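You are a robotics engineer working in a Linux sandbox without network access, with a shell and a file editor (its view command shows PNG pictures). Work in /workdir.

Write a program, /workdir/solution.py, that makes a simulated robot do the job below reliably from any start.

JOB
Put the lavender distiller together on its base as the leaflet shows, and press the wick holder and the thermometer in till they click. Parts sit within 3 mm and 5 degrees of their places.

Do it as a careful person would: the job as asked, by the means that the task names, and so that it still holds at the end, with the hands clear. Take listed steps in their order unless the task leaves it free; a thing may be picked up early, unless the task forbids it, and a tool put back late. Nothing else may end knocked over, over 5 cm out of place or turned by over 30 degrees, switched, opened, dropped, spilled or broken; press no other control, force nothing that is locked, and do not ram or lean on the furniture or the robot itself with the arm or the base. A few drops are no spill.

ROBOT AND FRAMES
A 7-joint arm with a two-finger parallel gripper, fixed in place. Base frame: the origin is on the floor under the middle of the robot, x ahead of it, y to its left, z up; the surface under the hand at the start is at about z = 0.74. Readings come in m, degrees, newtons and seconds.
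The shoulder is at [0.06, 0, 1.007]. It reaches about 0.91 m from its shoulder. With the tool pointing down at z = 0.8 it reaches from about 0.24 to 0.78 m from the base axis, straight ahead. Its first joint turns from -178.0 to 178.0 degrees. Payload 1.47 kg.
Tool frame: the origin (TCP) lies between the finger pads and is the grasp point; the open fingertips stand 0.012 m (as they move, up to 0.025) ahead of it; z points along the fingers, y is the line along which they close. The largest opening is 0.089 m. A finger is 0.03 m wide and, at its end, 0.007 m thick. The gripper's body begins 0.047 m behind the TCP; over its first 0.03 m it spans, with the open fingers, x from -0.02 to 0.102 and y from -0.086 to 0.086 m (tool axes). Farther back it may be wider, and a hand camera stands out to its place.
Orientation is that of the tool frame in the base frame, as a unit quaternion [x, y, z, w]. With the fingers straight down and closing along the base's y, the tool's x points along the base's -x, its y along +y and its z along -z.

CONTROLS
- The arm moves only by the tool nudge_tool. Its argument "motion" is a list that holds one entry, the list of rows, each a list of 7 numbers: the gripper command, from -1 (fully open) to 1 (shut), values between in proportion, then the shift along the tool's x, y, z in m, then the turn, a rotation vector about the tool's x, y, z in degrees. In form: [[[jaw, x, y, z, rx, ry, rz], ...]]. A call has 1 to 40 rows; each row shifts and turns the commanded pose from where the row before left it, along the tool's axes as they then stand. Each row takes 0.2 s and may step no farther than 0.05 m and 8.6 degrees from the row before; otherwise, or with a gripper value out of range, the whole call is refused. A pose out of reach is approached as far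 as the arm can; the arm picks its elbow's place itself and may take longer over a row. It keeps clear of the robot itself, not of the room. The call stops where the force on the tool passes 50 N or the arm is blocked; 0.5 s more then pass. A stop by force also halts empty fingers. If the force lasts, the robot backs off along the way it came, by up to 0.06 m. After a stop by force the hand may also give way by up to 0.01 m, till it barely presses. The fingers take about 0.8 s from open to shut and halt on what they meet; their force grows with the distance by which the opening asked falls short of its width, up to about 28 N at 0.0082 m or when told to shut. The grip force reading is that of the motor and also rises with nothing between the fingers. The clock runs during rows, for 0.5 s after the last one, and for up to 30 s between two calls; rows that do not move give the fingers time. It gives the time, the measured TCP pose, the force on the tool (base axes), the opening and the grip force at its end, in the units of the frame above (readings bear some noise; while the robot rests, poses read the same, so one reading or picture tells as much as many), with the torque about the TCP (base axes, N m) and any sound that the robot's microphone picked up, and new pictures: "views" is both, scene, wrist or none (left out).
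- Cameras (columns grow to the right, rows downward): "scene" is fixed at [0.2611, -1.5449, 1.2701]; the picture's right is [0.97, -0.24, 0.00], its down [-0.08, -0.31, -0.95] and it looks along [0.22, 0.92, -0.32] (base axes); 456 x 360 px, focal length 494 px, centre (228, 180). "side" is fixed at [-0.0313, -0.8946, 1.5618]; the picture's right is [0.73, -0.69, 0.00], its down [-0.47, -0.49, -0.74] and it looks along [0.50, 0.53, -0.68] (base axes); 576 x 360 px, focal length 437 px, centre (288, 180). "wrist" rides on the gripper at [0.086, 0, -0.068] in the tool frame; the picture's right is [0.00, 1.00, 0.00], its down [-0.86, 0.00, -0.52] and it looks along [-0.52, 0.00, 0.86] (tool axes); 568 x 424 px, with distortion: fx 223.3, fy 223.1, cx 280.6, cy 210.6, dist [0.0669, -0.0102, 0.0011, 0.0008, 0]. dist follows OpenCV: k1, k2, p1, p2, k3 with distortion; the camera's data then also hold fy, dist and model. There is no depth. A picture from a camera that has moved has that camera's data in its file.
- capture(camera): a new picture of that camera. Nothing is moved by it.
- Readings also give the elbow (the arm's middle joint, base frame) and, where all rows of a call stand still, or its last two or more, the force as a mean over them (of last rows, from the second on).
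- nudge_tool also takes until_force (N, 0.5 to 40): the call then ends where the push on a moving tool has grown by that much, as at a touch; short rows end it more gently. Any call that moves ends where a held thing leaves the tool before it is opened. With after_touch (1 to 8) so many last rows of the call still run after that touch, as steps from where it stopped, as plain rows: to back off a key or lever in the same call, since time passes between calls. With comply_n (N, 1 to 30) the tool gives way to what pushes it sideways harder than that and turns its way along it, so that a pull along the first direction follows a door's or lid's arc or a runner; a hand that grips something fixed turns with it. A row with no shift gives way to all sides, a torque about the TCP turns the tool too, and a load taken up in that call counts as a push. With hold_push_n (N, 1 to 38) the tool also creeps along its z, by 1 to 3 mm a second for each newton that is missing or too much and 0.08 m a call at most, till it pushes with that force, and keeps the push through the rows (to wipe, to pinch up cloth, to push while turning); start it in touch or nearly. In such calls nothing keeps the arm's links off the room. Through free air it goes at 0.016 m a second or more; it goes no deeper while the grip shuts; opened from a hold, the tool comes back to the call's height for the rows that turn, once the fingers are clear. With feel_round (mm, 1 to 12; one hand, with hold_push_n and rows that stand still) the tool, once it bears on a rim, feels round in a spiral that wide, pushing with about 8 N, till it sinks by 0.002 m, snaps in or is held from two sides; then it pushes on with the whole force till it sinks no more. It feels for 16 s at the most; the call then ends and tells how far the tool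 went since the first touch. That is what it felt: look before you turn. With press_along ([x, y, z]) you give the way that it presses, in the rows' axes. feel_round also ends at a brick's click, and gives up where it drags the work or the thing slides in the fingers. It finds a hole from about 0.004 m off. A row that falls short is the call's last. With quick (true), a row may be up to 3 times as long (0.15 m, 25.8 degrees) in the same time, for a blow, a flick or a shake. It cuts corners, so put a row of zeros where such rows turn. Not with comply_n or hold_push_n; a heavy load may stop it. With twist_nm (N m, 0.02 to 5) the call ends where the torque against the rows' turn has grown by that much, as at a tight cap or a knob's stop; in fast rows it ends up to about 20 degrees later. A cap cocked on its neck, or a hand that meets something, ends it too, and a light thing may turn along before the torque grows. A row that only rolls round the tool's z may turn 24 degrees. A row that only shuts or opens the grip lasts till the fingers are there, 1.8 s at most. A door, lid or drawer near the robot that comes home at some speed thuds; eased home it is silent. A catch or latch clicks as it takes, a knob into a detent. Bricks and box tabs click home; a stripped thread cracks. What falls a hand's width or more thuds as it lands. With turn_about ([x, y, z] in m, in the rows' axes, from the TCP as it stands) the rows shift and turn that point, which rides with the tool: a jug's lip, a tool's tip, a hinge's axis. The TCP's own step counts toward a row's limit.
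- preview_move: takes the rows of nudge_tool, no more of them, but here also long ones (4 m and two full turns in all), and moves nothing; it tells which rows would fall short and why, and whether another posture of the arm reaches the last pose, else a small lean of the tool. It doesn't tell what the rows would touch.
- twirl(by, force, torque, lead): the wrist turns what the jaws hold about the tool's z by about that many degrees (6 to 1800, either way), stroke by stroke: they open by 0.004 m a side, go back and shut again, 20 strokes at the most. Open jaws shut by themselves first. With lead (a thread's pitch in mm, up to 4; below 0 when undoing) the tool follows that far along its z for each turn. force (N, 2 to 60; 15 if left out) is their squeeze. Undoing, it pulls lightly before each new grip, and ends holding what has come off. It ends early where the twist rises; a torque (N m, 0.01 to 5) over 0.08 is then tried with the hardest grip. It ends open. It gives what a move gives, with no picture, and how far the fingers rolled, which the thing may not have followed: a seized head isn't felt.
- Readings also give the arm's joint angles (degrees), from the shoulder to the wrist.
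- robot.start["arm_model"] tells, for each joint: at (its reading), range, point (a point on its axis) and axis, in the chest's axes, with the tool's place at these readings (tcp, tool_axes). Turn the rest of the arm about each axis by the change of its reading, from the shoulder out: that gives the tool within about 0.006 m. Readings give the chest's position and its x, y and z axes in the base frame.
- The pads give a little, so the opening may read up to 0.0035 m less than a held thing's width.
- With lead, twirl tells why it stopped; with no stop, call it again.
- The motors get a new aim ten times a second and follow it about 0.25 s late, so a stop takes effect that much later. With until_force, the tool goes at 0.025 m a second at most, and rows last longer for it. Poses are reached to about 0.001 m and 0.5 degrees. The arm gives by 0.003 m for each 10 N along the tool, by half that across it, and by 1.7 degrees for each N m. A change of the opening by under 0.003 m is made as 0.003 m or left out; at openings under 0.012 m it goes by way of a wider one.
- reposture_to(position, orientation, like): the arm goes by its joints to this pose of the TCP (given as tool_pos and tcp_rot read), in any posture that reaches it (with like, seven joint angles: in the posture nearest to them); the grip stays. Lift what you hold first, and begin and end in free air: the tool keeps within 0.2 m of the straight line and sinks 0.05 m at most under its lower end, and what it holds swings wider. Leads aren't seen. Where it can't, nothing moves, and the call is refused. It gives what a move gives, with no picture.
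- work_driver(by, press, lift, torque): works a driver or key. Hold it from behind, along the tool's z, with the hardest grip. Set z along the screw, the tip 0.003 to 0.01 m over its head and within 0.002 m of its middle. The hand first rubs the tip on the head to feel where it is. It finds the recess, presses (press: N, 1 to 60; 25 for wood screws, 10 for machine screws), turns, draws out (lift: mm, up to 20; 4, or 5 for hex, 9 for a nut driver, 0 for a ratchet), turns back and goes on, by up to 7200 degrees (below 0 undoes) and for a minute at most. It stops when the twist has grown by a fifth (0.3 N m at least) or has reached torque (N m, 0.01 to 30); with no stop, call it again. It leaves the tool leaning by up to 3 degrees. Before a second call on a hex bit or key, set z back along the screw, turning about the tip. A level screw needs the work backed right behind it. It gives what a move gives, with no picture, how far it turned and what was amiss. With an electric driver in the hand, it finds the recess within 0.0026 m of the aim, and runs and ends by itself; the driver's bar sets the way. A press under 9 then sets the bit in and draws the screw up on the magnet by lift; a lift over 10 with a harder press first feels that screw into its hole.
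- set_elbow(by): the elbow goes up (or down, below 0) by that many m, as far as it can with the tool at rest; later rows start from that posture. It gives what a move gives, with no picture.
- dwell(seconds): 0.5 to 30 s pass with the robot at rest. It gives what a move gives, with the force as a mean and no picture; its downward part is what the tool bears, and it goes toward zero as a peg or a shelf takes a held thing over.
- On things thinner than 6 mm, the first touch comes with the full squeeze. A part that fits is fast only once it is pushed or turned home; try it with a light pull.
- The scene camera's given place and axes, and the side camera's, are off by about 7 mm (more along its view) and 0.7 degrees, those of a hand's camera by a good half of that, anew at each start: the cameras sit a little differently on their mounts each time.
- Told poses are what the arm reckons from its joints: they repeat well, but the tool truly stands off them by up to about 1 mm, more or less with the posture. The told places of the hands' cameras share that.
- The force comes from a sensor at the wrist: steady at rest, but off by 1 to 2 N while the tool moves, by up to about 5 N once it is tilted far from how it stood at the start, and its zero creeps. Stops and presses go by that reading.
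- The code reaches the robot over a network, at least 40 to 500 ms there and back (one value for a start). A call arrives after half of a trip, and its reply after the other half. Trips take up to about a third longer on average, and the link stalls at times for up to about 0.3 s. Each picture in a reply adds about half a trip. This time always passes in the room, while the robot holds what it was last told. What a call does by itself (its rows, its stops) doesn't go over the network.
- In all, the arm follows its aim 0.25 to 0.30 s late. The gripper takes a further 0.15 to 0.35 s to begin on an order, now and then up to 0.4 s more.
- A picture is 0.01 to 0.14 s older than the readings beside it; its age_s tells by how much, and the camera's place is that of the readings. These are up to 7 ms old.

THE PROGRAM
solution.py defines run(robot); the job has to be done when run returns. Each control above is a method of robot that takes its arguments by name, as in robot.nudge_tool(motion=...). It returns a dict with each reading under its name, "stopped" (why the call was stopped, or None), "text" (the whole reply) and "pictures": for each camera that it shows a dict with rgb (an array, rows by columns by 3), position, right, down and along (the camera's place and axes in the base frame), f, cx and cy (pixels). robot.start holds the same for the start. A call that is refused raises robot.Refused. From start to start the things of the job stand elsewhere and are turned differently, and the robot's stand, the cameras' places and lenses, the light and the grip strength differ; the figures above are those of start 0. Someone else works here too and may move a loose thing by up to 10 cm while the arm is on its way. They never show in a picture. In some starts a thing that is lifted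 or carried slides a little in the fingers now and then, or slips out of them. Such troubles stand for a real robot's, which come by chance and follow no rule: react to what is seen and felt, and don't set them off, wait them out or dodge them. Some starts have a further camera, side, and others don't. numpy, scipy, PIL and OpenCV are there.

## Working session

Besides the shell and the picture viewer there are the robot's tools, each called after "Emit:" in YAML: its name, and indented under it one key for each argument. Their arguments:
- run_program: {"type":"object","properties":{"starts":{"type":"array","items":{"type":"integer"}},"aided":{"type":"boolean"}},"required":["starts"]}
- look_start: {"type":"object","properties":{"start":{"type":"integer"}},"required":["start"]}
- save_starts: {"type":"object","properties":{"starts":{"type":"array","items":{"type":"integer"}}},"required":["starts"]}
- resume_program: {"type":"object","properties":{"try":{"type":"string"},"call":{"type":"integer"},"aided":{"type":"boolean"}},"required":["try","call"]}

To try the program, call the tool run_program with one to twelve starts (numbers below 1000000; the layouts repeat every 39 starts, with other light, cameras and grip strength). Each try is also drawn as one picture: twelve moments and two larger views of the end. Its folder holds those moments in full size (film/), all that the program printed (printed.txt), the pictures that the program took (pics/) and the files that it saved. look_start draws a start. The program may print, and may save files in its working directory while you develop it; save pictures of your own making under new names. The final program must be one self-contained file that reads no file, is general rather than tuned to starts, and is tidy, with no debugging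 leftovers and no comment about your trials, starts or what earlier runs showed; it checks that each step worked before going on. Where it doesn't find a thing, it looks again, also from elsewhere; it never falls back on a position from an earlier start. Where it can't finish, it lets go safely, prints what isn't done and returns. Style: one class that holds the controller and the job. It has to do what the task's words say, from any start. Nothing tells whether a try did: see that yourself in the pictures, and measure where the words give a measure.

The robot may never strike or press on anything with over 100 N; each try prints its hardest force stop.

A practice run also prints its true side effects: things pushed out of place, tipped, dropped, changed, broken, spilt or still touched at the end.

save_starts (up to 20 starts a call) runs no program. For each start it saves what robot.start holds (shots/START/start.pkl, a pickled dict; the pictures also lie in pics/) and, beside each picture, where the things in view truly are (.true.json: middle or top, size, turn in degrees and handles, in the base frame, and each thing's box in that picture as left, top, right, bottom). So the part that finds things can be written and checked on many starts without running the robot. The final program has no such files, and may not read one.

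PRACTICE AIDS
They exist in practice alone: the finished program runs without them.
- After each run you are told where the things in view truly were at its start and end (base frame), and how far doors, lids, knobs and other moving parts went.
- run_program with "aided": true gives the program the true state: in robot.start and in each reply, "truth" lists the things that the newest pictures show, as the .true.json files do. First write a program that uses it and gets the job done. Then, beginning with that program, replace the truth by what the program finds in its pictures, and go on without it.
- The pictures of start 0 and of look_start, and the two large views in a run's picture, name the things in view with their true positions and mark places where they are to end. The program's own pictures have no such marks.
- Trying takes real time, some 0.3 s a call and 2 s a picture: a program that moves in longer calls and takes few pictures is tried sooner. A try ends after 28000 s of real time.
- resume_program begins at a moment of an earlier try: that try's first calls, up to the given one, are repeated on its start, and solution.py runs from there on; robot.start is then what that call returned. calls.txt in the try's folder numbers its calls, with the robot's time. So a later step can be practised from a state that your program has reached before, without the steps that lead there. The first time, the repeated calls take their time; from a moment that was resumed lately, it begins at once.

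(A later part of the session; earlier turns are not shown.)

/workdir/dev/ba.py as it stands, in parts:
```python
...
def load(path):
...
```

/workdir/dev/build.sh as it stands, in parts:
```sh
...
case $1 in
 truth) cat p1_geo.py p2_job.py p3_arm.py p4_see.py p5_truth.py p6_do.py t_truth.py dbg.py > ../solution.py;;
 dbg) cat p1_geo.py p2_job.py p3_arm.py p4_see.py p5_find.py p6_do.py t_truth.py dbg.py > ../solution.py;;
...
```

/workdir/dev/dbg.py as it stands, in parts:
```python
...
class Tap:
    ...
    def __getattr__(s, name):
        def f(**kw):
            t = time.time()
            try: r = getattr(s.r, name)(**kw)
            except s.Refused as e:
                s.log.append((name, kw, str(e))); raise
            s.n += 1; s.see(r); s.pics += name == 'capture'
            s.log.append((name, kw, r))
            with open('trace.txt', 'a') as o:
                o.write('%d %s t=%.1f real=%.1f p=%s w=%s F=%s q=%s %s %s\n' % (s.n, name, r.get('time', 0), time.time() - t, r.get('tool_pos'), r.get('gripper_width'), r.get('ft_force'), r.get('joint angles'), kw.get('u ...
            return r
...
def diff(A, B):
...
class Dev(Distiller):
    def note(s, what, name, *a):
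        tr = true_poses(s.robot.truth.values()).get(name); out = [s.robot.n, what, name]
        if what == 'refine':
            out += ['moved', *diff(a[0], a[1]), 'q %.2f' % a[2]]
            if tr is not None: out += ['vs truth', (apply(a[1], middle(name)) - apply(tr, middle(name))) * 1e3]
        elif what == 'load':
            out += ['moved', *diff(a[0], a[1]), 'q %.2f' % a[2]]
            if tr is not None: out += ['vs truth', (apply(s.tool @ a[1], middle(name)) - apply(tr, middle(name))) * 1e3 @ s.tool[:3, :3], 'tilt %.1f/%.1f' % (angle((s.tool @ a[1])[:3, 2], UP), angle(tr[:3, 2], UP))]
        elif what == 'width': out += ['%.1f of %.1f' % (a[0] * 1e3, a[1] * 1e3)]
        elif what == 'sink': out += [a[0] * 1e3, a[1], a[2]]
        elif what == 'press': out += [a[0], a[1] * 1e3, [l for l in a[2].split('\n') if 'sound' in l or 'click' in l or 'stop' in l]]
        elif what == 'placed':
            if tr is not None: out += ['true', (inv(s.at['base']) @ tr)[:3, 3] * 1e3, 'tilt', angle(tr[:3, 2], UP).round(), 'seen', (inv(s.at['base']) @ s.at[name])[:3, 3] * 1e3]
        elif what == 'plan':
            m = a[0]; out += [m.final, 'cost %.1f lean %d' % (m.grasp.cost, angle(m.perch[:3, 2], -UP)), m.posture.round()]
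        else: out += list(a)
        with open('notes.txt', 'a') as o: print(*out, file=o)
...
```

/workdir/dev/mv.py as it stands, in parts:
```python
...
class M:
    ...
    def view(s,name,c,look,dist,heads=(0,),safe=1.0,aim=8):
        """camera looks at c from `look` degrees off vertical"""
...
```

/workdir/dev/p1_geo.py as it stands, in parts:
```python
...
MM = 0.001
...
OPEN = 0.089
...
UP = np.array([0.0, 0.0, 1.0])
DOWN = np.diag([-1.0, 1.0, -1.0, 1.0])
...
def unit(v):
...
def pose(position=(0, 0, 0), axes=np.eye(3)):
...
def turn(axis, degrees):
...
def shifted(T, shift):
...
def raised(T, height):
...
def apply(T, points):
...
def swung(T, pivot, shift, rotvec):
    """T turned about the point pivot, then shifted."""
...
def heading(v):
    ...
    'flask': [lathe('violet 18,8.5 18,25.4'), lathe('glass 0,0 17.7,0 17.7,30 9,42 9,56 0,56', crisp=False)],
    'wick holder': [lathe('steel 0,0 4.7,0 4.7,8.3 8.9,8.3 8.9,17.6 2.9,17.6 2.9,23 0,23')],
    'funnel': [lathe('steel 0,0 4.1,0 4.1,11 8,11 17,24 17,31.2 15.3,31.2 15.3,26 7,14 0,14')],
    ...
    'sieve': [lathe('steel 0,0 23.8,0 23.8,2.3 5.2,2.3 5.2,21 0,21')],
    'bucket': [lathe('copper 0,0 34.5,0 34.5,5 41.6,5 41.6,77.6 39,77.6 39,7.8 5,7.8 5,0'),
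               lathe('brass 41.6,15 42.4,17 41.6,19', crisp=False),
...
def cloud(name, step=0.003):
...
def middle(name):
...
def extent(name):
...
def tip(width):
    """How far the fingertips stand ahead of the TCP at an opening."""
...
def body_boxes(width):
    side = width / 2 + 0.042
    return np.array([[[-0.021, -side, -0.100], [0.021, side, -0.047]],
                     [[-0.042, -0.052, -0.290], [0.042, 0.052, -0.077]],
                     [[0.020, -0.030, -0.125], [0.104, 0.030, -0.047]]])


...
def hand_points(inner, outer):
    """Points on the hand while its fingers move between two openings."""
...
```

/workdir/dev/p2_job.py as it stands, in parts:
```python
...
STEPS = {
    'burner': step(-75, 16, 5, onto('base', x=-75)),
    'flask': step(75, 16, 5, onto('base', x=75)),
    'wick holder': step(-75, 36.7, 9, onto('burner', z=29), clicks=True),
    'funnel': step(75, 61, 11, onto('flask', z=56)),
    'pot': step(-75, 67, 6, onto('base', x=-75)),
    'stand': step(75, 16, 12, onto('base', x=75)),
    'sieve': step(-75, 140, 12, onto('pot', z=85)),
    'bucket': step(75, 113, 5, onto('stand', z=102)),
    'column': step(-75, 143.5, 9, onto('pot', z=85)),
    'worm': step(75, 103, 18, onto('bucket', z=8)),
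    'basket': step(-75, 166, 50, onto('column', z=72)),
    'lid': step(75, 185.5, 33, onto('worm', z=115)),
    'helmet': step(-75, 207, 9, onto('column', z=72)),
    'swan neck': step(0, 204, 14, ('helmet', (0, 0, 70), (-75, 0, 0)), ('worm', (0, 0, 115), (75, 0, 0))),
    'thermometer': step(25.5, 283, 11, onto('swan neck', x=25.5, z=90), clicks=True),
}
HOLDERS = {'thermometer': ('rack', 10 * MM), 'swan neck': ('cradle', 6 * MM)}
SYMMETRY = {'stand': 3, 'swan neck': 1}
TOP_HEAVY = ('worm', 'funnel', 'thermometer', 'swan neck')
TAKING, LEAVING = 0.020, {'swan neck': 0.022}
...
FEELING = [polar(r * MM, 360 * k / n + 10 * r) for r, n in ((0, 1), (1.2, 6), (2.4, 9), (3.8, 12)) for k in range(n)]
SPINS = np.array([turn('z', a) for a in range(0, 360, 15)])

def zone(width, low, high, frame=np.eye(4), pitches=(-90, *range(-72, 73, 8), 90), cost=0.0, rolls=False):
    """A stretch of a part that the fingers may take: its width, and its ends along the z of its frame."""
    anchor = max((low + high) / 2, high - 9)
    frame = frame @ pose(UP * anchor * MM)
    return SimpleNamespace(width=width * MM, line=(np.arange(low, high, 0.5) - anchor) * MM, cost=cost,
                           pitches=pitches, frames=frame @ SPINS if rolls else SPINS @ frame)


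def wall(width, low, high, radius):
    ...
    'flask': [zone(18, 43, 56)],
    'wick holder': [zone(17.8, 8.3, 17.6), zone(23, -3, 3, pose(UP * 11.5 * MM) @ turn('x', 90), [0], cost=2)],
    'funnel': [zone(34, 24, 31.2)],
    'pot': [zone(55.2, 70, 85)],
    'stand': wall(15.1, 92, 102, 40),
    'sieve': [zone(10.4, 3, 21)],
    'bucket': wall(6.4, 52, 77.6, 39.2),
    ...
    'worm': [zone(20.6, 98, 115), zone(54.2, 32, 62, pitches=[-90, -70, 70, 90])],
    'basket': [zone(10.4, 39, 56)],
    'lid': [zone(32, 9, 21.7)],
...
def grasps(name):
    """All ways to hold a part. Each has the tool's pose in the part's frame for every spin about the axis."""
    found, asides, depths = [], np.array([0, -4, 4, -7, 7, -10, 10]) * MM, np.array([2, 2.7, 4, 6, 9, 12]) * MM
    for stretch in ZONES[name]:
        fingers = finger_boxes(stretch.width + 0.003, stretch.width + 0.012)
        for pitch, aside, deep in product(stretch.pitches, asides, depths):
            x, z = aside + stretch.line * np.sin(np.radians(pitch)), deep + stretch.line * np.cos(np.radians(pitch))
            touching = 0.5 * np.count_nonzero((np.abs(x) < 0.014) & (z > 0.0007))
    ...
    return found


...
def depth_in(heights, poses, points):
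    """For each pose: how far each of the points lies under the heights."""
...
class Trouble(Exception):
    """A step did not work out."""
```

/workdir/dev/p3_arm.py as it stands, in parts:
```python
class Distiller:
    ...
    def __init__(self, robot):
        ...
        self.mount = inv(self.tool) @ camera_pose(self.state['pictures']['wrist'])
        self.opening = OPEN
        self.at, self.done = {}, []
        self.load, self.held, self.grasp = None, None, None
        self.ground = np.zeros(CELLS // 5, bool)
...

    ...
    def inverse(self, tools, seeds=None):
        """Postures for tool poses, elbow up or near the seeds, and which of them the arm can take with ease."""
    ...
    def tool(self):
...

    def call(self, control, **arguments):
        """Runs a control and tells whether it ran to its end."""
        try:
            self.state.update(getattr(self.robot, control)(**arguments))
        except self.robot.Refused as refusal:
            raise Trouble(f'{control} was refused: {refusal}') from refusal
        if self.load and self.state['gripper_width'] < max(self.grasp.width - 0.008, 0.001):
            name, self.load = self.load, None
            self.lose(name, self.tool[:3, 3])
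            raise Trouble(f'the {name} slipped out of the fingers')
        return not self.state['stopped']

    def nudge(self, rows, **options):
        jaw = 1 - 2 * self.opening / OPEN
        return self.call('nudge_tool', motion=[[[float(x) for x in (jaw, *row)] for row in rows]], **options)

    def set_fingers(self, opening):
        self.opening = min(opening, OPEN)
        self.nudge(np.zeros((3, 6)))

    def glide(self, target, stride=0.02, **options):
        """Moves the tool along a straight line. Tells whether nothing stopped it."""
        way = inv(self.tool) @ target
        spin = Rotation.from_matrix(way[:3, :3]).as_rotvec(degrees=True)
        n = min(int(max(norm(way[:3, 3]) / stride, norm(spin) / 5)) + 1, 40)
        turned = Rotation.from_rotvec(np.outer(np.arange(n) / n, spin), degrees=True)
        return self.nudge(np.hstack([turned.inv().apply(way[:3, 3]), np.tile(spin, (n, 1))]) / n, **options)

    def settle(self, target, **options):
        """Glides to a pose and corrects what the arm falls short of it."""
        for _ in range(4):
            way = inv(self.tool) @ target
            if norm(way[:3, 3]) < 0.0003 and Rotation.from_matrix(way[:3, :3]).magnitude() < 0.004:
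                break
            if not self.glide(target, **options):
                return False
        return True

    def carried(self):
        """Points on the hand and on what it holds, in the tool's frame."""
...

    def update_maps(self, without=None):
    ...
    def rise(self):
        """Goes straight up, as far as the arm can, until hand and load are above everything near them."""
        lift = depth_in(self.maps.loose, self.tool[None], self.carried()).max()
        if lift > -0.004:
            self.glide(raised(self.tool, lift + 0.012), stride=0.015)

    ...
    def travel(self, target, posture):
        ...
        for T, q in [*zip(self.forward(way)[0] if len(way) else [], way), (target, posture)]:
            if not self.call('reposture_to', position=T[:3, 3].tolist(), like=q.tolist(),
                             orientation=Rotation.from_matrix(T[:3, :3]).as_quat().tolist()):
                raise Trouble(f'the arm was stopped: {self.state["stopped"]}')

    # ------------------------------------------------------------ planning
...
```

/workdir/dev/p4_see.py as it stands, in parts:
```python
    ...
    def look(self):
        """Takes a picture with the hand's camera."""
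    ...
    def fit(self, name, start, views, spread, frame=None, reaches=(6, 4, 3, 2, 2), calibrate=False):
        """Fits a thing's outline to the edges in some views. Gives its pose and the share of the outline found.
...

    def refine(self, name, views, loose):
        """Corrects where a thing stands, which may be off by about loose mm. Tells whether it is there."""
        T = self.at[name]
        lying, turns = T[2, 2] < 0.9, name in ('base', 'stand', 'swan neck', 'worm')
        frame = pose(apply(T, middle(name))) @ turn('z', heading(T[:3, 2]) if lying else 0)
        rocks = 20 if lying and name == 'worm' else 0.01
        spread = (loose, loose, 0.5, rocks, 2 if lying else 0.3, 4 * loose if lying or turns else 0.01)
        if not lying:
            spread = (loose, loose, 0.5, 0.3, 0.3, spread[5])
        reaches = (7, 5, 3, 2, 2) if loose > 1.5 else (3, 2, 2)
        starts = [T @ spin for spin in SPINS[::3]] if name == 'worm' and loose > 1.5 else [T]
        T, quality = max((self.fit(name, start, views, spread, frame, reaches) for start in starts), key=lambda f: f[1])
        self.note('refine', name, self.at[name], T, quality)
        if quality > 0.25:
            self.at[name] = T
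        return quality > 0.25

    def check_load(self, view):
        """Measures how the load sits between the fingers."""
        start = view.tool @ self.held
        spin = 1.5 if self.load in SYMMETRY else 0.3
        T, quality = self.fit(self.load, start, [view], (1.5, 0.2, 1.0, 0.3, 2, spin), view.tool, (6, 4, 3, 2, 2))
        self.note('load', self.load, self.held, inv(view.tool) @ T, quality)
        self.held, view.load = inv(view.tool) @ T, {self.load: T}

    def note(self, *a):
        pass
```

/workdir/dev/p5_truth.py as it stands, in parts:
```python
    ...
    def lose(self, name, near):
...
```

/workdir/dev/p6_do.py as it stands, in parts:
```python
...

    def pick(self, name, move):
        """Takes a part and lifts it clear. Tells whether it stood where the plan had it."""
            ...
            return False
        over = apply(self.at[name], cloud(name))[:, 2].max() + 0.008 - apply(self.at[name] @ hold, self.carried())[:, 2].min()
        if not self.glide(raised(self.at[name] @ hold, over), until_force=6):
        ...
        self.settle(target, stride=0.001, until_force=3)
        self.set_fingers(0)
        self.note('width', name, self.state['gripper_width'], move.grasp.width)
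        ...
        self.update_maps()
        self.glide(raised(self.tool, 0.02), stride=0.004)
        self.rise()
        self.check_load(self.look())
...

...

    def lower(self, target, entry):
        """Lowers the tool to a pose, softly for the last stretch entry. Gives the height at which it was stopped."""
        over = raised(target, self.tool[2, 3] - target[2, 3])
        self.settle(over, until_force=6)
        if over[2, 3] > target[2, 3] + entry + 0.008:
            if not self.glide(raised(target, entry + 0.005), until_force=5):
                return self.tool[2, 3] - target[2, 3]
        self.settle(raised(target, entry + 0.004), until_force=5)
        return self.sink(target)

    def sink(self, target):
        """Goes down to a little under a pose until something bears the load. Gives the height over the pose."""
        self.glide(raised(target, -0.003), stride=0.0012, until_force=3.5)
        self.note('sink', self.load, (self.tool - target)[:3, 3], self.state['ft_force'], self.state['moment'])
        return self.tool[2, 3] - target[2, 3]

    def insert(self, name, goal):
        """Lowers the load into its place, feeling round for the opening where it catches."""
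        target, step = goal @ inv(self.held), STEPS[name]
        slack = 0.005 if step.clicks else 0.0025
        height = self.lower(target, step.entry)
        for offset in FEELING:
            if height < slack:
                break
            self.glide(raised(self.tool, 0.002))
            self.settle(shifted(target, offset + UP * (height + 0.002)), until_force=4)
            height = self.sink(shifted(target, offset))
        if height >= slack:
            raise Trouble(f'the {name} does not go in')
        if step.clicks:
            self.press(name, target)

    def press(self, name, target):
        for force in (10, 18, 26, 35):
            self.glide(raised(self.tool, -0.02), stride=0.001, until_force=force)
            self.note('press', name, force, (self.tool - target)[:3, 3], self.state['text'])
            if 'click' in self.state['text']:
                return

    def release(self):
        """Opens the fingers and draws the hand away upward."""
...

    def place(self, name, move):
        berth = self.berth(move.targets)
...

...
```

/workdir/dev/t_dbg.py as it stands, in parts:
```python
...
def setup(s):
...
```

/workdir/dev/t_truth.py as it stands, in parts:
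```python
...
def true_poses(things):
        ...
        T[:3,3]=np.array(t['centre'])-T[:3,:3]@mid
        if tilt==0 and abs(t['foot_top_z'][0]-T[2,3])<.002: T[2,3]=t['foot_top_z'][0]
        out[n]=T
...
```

View /tmp/a.png

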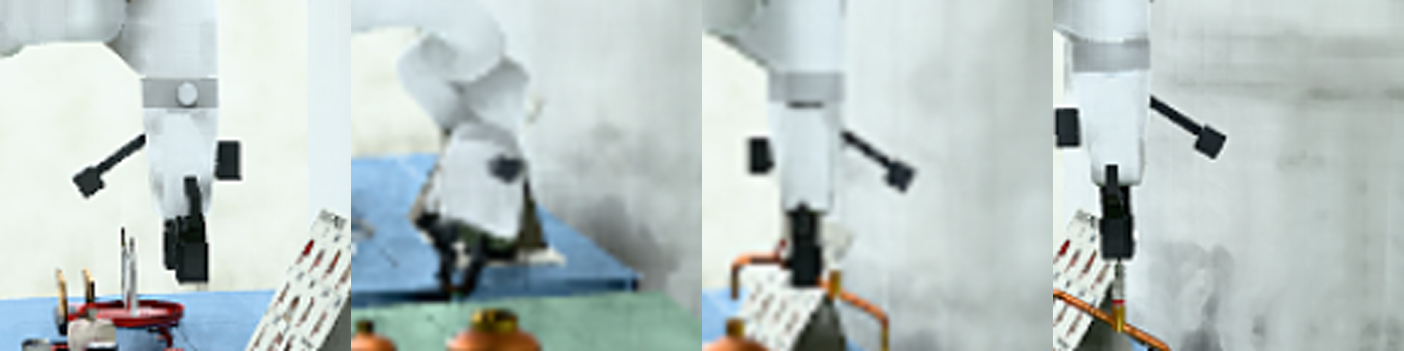

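```bash
cd /workdir/dev
python3 - <<'E'
import pickle
st,log=pickle.load(open('../runs/011_start0/log.pkl','rb'))
th={t['name']:t for n,kw,r in log for t in r['truth']}
print([(n,round((t['foot_top_z'][0]-.74)*1e3),round((t['foot_top_z'][1]-.74)*1e3)) for n,t in th.items()])
s=open('p1_geo.py').read()
s=s.replace("[[0.020, -0.030, -0.125], [0.104, 0.030, -0.047]]])","[[-0.061, -0.022, -0.137], [-0.035, 0.022, -0.095]],\n                     [[0.020, -0.025, -0.125], [0.104, 0.025, -0.047]]])")
s=s.replace("39,77.6 39,7.8 5,7.8 5,0","39,77.6 39,5.5 5,5.5 5,0")
open('p1_geo.py','w').write(s)
s=open('p2_job.py').read()
for a,b in (("step(-75, 36.7, 9,","step(-75, 37, 8.5,"),("step(75, 61,","step(75, 60,"),("step(-75, 67,","step(-75, 66,"),("step(-75, 140,","step(-75, 138.7,"),("step(75, 113,","step(75, 112,"),("step(-75, 143.5,","step(-75, 142,"),("step(75, 103,","step(75, 99,"),("step(75, 185.5, 33","step(75, 184.3, 30"),("step(-75, 207,","step(-75, 205.2,"),("step(0, 204,","step(0, 200.2,"),("step(25.5, 283, 11","step(25.5, 280, 10"),
  ("zone(10.4, 3, 21)","zone(12, 3, 21)"),("zone(10.4, 39, 56)","zone(12, 39, 56)"),("wall(15.1,","wall(16,")):
    assert a in s,a; s=s.replace(a,b)
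s=s.replace("def zone(width, low, high, frame=np.eye(4), pitches=(-90, *range(-72, 73, 8), 90), cost=0.0, rolls=False):\n    \"\"\"A stretch of a part that the fingers may take: its width, and its ends along the z of its frame.\"\"\"",
"def zone(width, low, high, frame=np.eye(4), pitches=(-90, *range(-72, 73, 8), 90), cost=0.0, rolls=False, extra=()):\n    \"\"\"A stretch of a part that the fingers may take: its width, and its ends along the z of its frame.\n\n    A style of holding it is the tool's pitch, and how far aside and how deep the stretch lies between the pads.\n    \"\"\"")
s=s.replace("pitches=pitches, frames=","styles=[*product(pitches, (0, -4, 4, -7, 7, -10, 10), (2.5, 4, 6, 9, 12)), *extra],\n                           frames=")
s=s.replace('''    found, asides, depths = [], np.array([0, -4, 4, -7, 7, -10, 10]) * MM, np.array([2, 2.7, 4, 6, 9, 12]) * MM
''','''    found = []
''').replace("in product(stretch.pitches, asides, depths):","in np.multiply(stretch.styles, (1, MM, MM)):")
s=s.replace("'wick holder': [zone(17.8, 8.3, 17.6), zone(","'wick holder': [zone(17.8, 8.3, 17.6, extra=[(68, -2.3, 2.3), (22, 7.5, 3.8)]),\n                    zone(")
open('p2_job.py','w').write(s)

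s=open('p3_arm.py').read()
s=s.replace("        self.opening = OPEN\n","        self.aim, self.opening, self.heard = self.tool, OPEN, ''\n")
a=s.index("    def call("); b=s.index("    def carried(")
s=s[:a]+'''    def call(self, control, **arguments):
        """Runs a control and tells whether it ran to its end."""
        try:
            reply = getattr(self.robot, control)(**arguments)
        except self.robot.Refused as refusal:
            raise Trouble(f'{control} was refused: {refusal}') from refusal
        self.state.update(reply)
        self.heard += str(reply.get('heard', ''))
        if reply['stopped']:
            self.aim = self.tool
        if self.load and self.state['gripper_width'] < max(self.grasp.width - 0.008, 0.001):
            name, self.load = self.load, None
            self.lose(name, self.tool[:3, 3])
            raise Trouble(f'the {name} slipped out of the fingers')
        return not reply['stopped']

    def glide(self, *legs, **options):
        """Moves the tool in straight legs, each a pose and a length of step. Tells whether nothing stopped it."""
        start, rows, jaw = self.aim, [], 1 - 2 * self.opening / OPEN
        for target, stride in legs:
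            way, start, self.aim = inv(self.aim) @ target, self.aim, target
            spin = Rotation.from_matrix(way[:3, :3]).as_rotvec(degrees=True)
            n = min(int(max(norm(way[:3, 3]) / stride, norm(spin) / 5)) + 1, 40 // len(legs))
            shifts = Rotation.from_rotvec(np.outer(np.arange(n) / -n, spin), degrees=True).apply(way[:3, 3])
            rows += [[float(x) for x in (jaw, *shift / n, *spin / n)] for shift in shifts]
        if self.call('nudge_tool', motion=[rows], **options):
            return True
        line = unit((target - start)[:3, 3])
        on_line = shifted(target, line * ((self.tool - target)[:3, 3] @ line))
        if norm((on_line - self.tool)[:3]) < 0.02 and norm((on_line - self.tool)[:3, 3]) < 0.0015:
            self.aim = on_line
        return False

    def set_fingers(self, opening):
        self.opening = min(opening, OPEN)
        self.glide((self.aim, 1))

'''+s[b:]
s=s.replace('''        lift = depth_in(self.maps.loose, self.tool[None], self.carried()).max()
        if lift > -0.004:
            self.glide(raised(self.tool, lift + 0.012), stride=0.015)''','''        lift = depth_in(self.maps.loose, self.aim[None], self.carried()).max() + 0.012
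        if lift > 0.008:
            self.glide((raised(self.aim, min(lift, 0.02)), 0.005), (raised(self.aim, lift), 0.02))''')
s=s.replace('''            if not self.call('reposture_to', position=T[:3, 3].tolist(), like=q.tolist(),
                             orientation=Rotation.from_matrix(T[:3, :3]).as_quat().tolist()):
                raise Trouble(f'the arm was stopped: {self.state["stopped"]}')''','''            if not self.call('reposture_to', position=T[:3, 3].tolist(), like=q.tolist(),
                             orientation=Rotation.from_matrix(T[:3, :3]).as_quat().tolist()):
                raise Trouble(f'the arm was stopped: {self.state["stopped"]}')
            self.aim = T''')
open('p3_arm.py','w').write(s)

s=open('p4_see.py').read()
a=s.index("    def refine("); b=s.index("    def note(")
s=s[:a]+'''    def refine(self, name, views, loose):
        """Corrects where a thing stands, which may be off by about loose mm. Tells whether it is there."""
        T, swing = self.at[name], np.degrees(loose * MM / extent(name))
        frame, spin = pose(apply(T, middle(name))), 8 * loose if name == 'worm' else 0.01
        if T[2, 2] < 0.9:
            frame, spread = frame @ turn('z', heading(T[:3, 2])), (loose, loose, 0.5, spin, 2, swing)
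        else:
            spread = (loose, loose, 0.4, 0.3, 0.3, swing if name in SYMMETRY else spin)
        reaches = (7, 5, 3, 2, 2) if loose > 1.5 else (3, 2, 2)
        starts = T @ SPINS[::3] if name == 'worm' and loose > 1.5 else [T]
        T, quality = max((self.fit(name, start, views, spread, frame, reaches) for start in starts), key=lambda f: f[1])
        self.note('refine', name, self.at[name], T, quality)
        if quality > 0.25:
            self.at[name] = T
        return quality > 0.25

    def check_load(self, view):
        """Measures how the load sits between the fingers, where it may have slid or swung."""
        name, start = self.load, view.tool @ self.held
        pads, spin = view.tool @ pose(UP * (tip(self.grasp.width) - 0.006)), 1.0 if name in SYMMETRY else 0.2
        T, quality = self.fit(name, start, [view], (0.5, 0.2, 0.4, 0.3, 0.4, spin), pads, (3, 2, 2))
        starts = [swung(start, pads[:3, 3], -UP * drop, pads[:3, 1] * np.radians(swing))
                  for drop, swing in product((0, 0.003, 0.006), (0, -7, 7))]
        slid, better = max((self.fit(name, other, [view], (2, 0.3, 2, 0.5, 4, 2 * spin), pads) for other in starts),
                           key=lambda f: f[1])
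        self.note('load', name, self.held, inv(view.tool) @ T, quality, inv(view.tool) @ slid, better)
        T = slid if better > quality + 0.12 else T
        self.held, view.load = inv(view.tool) @ T, {name: T}

'''+s[b:]
open('p4_see.py','w').write(s)
s=open('p2_job.py').read().replace("SYMMETRY = {'stand': 3, 'swan neck': 1}","SYMMETRY = {'stand': 3, 'swan neck': 1, 'base': 1, 'rack': 1, 'cradle': 1, 'leaflet': 1}")
open('p2_job.py','w').write(s)

s=open('p6_do.py').read()
a=s.index("        over = apply(self.at[name], cloud(name))[:, 2].max() + 0.008"); b=s.index("        self.set_fingers(0)")
s=s[:a]+'''        over = self.headroom(name, self.at[name] @ hold)
        if not self.glide((raised(self.at[name] @ hold, over), 0.02), until_force=6):
            raise Trouble(f'the hand met something on its way to the {name}')
        views.append(self.look())
        if not self.refine(name, views, 1):
            self.lose(name, self.at[name][:3, 3])
            return False
        target = self.at[name] @ hold
        self.glide((raised(target, over), 0.02), (raised(target, 0.003), 0.003), (target, 0.001), until_force=3.5)
        if norm((self.tool - target)[:3, 3]) > 0.003:
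            raise Trouble(f'the fingers came down on the {name}')
'''+s[b:]
s=s.replace('''        self.glide(raised(self.tool, 0.02), stride=0.004)
''','')
s=s.replace('''    def pick(self''','''    def headroom(self, name, tool):
        """How far a tool pose has to be raised for the fingers to be clear over a part."""
        return apply(self.at[name], cloud(name))[:, 2].max() + 0.008 - apply(tool, self.carried())[:, 2].min()

    def pick(self''')
a=s.index("    def lower("); b=s.index("    def place(")
s=s[:a]+'''    def lower(self, target, entry):
        """Lowers the tool to a pose, softly for the last stretch entry. Gives the height at which it was stopped."""
        height = self.aim[2, 3] - target[2, 3]
        legs = (raised(target, height), 0.01), (raised(target, min(height, entry + 0.004)), 0.02)
        return self.sink(target) if self.glide(*legs, until_force=5) else self.tool[2, 3] - target[2, 3]

    def sink(self, target):
        """Goes down to a little under a pose until something bears the load. Gives the height over the pose."""
        self.glide((raised(target, self.aim[2, 3] - target[2, 3]), 0.002), (raised(target, -0.004), 0.0015), until_force=3.5)
        self.note('sink', self.load, (self.tool - target)[:3, 3], self.state['ft_force'], self.state['moment'])
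        return self.tool[2, 3] - target[2, 3]

    def insert(self, name, goal):
        """Lowers the load into its place, feeling round for the opening where it catches."""
        target, step = goal @ inv(self.held), STEPS[name]
        slack = step.entry - 0.002 if step.clicks else 0.0025
        self.heard, height = '', self.lower(target, step.entry)
        for offset in FEELING:
            if height < slack and (not step.clicks or self.press(name, target)):
                return
            self.glide((raised(self.aim, height - (self.aim - target)[2, 3] + 0.002), 0.005))
            height = self.sink(shifted(target, offset))
        raise Trouble(f'the {name} does not go in')

    def press(self, name, target):
        """Pushes the load down, harder and harder, and tells whether it clicked home."""
        for force in (18, 26, 35):
            if self.glide((raised(self.aim, -0.03), 0.0012), until_force=force):
                self.glide((shifted(self.aim, UP * (self.tool - self.aim)[2, 3]), 0.005))
            self.note('press', name, force, (self.tool - target)[:3, 3], self.heard)
            if 'snap' in self.heard or 'click' in self.heard:
                return True
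        return False

    def release(self):
        """Opens the fingers and draws the hand away upward."""
        name, self.load = self.load, None
        self.at[name] = self.tool @ self.held
        self.set_fingers(self.grasp.width + LEAVING.get(name, 0.006))
        self.glide((raised(self.aim, self.headroom(name, self.aim)), 0.006))
        self.update_maps()

'''+s[b:]
open('p6_do.py','w').write(s)
s=open('dbg.py').read()
s=s.replace("""            out += ['moved', *diff(a[0], a[1]), 'q %.2f' % a[2]]
            if tr is not None: out += ['vs truth', (apply(s.tool""","""            out += ['moved', diff(a[0], a[1])[0], 'q %.2f' % a[2], 'alt', *diff(a[0], a[3]), 'q %.2f' % a[4], 'SLID' if a[4] > a[2] + .12 else '']
            if tr is not None: out += ['vs truth', (apply(s.tool""").replace("[l for l in a[2].split('\\n') if 'sound' in l or 'click' in l or 'stop' in l]","a[2]")
s=s.replace("r.get('stopped') or ''))","(r.get('stopped') or '')[:90] + ' ' + str(r.get('heard', ''))))")
open('dbg.py','w').write(s)
E
./build.sh truth;  export OMP_NUM_THREADS=1 OPENBLAS_NUM_THREADS=1; (python3 t_plan.py 1 2 3 4 5 7 13 19 38 26 > /tmp/o1 2>&1 &  python3 t_plan.py 22 24 32 35 12 36 0 6 8 9 > /tmp/o2 2>&1; wait); sort -n /tmp/o1 /tmp/o2
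```

```text
[('distiller base', 0, 72), ('spirit burner', 16, 45), ('oil flask', 16, 72), ('small funnel', 60, 91), ('cooler stand', 16, 118), ('copper pot', 66, 151), ('sieve plate', 139, 160), ('copper column', 142, 214), ('lavender basket', 166, 222), ('onion helmet', 205, 275), ('cooling bucket', 112, 190), ('copper worm', 99, 214), ('bucket lid', 184, 206), ('swan neck', 200, 308), ('wick holder', 37, 60), ('thermometer', 280, 332)]
1154 ../solution.py
0 4s wick *:0/0 wick *:65/24 lid:24/24
1 8s worm*:0/0 wick *:0/0 wick *:65/24 sieve:24/23 worm:41/48
2 4s wick *:0/0 wick *:65/24
3 5s wick *:0/0 wick *:65/24
4 4s wick *:0/0 wick *:65/24
5 4s wick *:0/0 wick *:65/24
6 4s wick *:0/0 wick *:65/24 lid:31/32
7 14s flask:24/24 wick *:0/0 wick *:65/24 funne:24/24 stand:31/32 bucke:39/40 worm:31/32 lid:32/32 swan :20/20 therm:32/31
8 4s wick *:0/0 wick *:65/24 stand:24/24
9 4s wick *:0/0 wick *:65/24
12 8s flask:32/31 wick *:65/24 bucke:40/39 worm:23/23 lid:23/24 helme:24/24 therm:24/23
13 4s wick *:17/17 wick *:65/24 lid:31/31
19 9s FAIL wick holder: the wick holder cannot be taken where it is stand:32/31 bucke:40/40 worm:24/24 lid:24/24 therm:24/24
22 8s worm*:0/0 wick *:0/0 wick *:65/24 worm:34/56
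24 3s FAIL wick holder: the wick holder cannot be taken where it is pot:24/24 lid:24/24
26 12s burne:16/16 wick *:0/0 wick *:65/24 wick :15/15 pot:24/24 sieve:24/23 colum:24/23 baske:23/24 helme:23/23 swan :21/21
32 3s FAIL wick holder: the wick holder cannot be taken where it is stand:24/24 lid:23/23
35 5s worm*:17/17 wick *:0/0 wick *:65/24 stand:32/31 worm:34/56
36 8s wick *:0/0 wick *:65/23 bucke:40/40 worm:24/24
38 5s wick *:0/0 wick *:65/23 funne:6/56 helme:24/24
```

```bash
cd /workdir/dev; sed -i 's/extra=\[(68, -2.3, 2.3), (22, 7.5, 3.8)\]/extra=[(68, -2.3, 2.2), (-22, -7.5, 3.8)]/; s/zone(17.8, 8.3/zone(18, 8.3/' p2_job.py; sed -i 's/8.9,8.3 8.9,17.6/9,8.3 9,17.6/' p1_geo.py; export OMP_NUM_THREADS=1; python3 - <<'E'
exec(open('t_dbg.py').read())
np.set_printoptions(precision=0,suppress=True,linewidth=200)
for s in (19,24,32):
    D=setup(s); n='wick holder'; del D.at['burner'],D.at['flask']; D.update_maps(without=n); T=D.at[n]; c=apply(T,np.array([0,0,.013]))
    print(s,[(k,int(norm((P[:3,3]-c)[:2])*1e3),int((heading(P[:3,3]-c)-heading(T[:3,2]))%360)) for k,P in D.at.items() if norm((P[:3,3]-c)[:2])<.13 and k!=n])
    for lean in (-40,-20,0,20,40):
        tools=np.array([pose(c)@turn('z',heading(T[:3,2])+phi)@turn('y',-lean)@DOWN@pose((0,0,(.006 if lean==0 else .003)-.025)) for phi in range(0,360,30)])
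        q,g=D.inverse(tools)
        print(lean,depth_in(D.maps.tight,tools,hand_points(.018,.034)).max(1)*1e3,g*1)
E
```

```text
19 [('bucket', 120, 346), ('swan neck', 118, 234), ('cradle', 118, 234)]
-40 [20. 29.  3.  3.  3.  3. 69. 78. 66. 67. 81. 61.] [1 1 1 1 1 1 1 1 1 0 1 1]
-20 [52. -1.  7.  8. -1. 52. 67. 61. 35. 39. 64. 60.] [1 1 1 1 1 1 1 1 1 0 1 1]
0 [63. 30. 37. 37.  5. 61. 63. 30. -3. -3.  5. 61.] [1 1 1 1 1 1 1 1 1 0 1 1]
20 [67. 61. 60. 51. 64. 60. 52. -1. -1. -1. -1. 52.] [1 1 1 1 1 1 1 1 1 1 1 1]
40 [69. 78. 98. 67. 81. 83. 83. 29.  5.  5.  5.  5.] [1 1 1 1 1 1 1 1 1 0 1 1]
24 [('worm', 66, 218)]
-40 [23. 23. 19. 19. 24. 81. 80. 67. 71. 84. 64. 20.] [1 1 1 1 1 0 0 1 1 1 1 1]
-20 [19. 19. 19. 19. 27. 72. 48. 27. 28. 72. 67. 19.] [0 1 1 1 1 0 0 1 1 1 1 1]
0 [17. 40. 40. 27. 67. 67. 17. 17. 17. 27. 67. 67.] [1 1 1 1 1 1 0 1 1 1 1 1]
20 [48. 59. 59. 72. 67. 19. 19. 19. 19. 19. 27. 72.] [1 1 1 1 1 1 0 1 1 1 1 1]
40 [80. 79. 79. 84. 64. 20. 23. 23. 25. 25. 51. 81.] [1 1 1 1 1 1 0 1 1 1 1 1]
32 [('sieve', 100, 18), ('worm', 77, 263)]
-40 [ 3.  3.  3.  3.  3.  3. 27. 84. 67. 59. 71. 40.] [0 1 1 0 0 0 0 1 1 0 0 0]
-20 [18. -1.  9.  6. -1. -1. 26. 55. 27. 27. 28. 45.] [1 1 0 0 0 0 0 0 1 1 0 0]
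0 [23. 10. 40. 40. -3. 23. 23. 10. -3. -3. -3. 23.] [0 0 0 0 0 0 0 0 0 0 0 0]
20 [26. 55. 62. 62. 28. 45. 18. -1. -1. -1. -1. -1.] [0 0 1 1 1 1 1 1 0 0 0 0]
40 [27. 84. 79. 86. 71. 40.  5.  7.  5.  5.  5.  5.] [0 1 1 1 1 1 1 1 1 0 0 0]
```

```bash
cd /workdir; ls dev; wc -l dev/p*.py; cat dev/build.sh
```

```text
ba.pkl
ba.py
ba2.py
build.sh
cam.py
dbg.py
e1.py
geo.py
he6.npy
kin.py
lay.py
m1.py
m2.py
m3.py
m4.py
measured_dims.txt
mv.py
p1_geo.py
p2_job.py
p3_arm.py
p4_see.py
p5_truth.py
p6_do.py
t_dbg.py
t_plan.py
t_truth.py
v1.py
  391 dev/p1_geo.py
  135 dev/p2_job.py
  252 dev/p3_arm.py
  141 dev/p4_see.py
   20 dev/p5_truth.py
  146 dev/p6_do.py
 1085 total
#!/bin/bash
# build.sh [truth|dbg|final]
cd /workdir/dev
case $1 in
 truth) cat p1_geo.py p2_job.py p3_arm.py p4_see.py p5_truth.py p6_do.py t_truth.py dbg.py > ../solution.py;;
 dbg) cat p1_geo.py p2_job.py p3_arm.py p4_see.py p5_find.py p6_do.py t_truth.py dbg.py > ../solution.py;;
 *) cat p1_geo.py p2_job.py p3_arm.py p4_see.py p5_find.py p6_do.py | grep -v '^ *self\.note(' > ../solution.py;;
esac
python3 -m py_compile ../solution.py && wc -l ../solution.py
```

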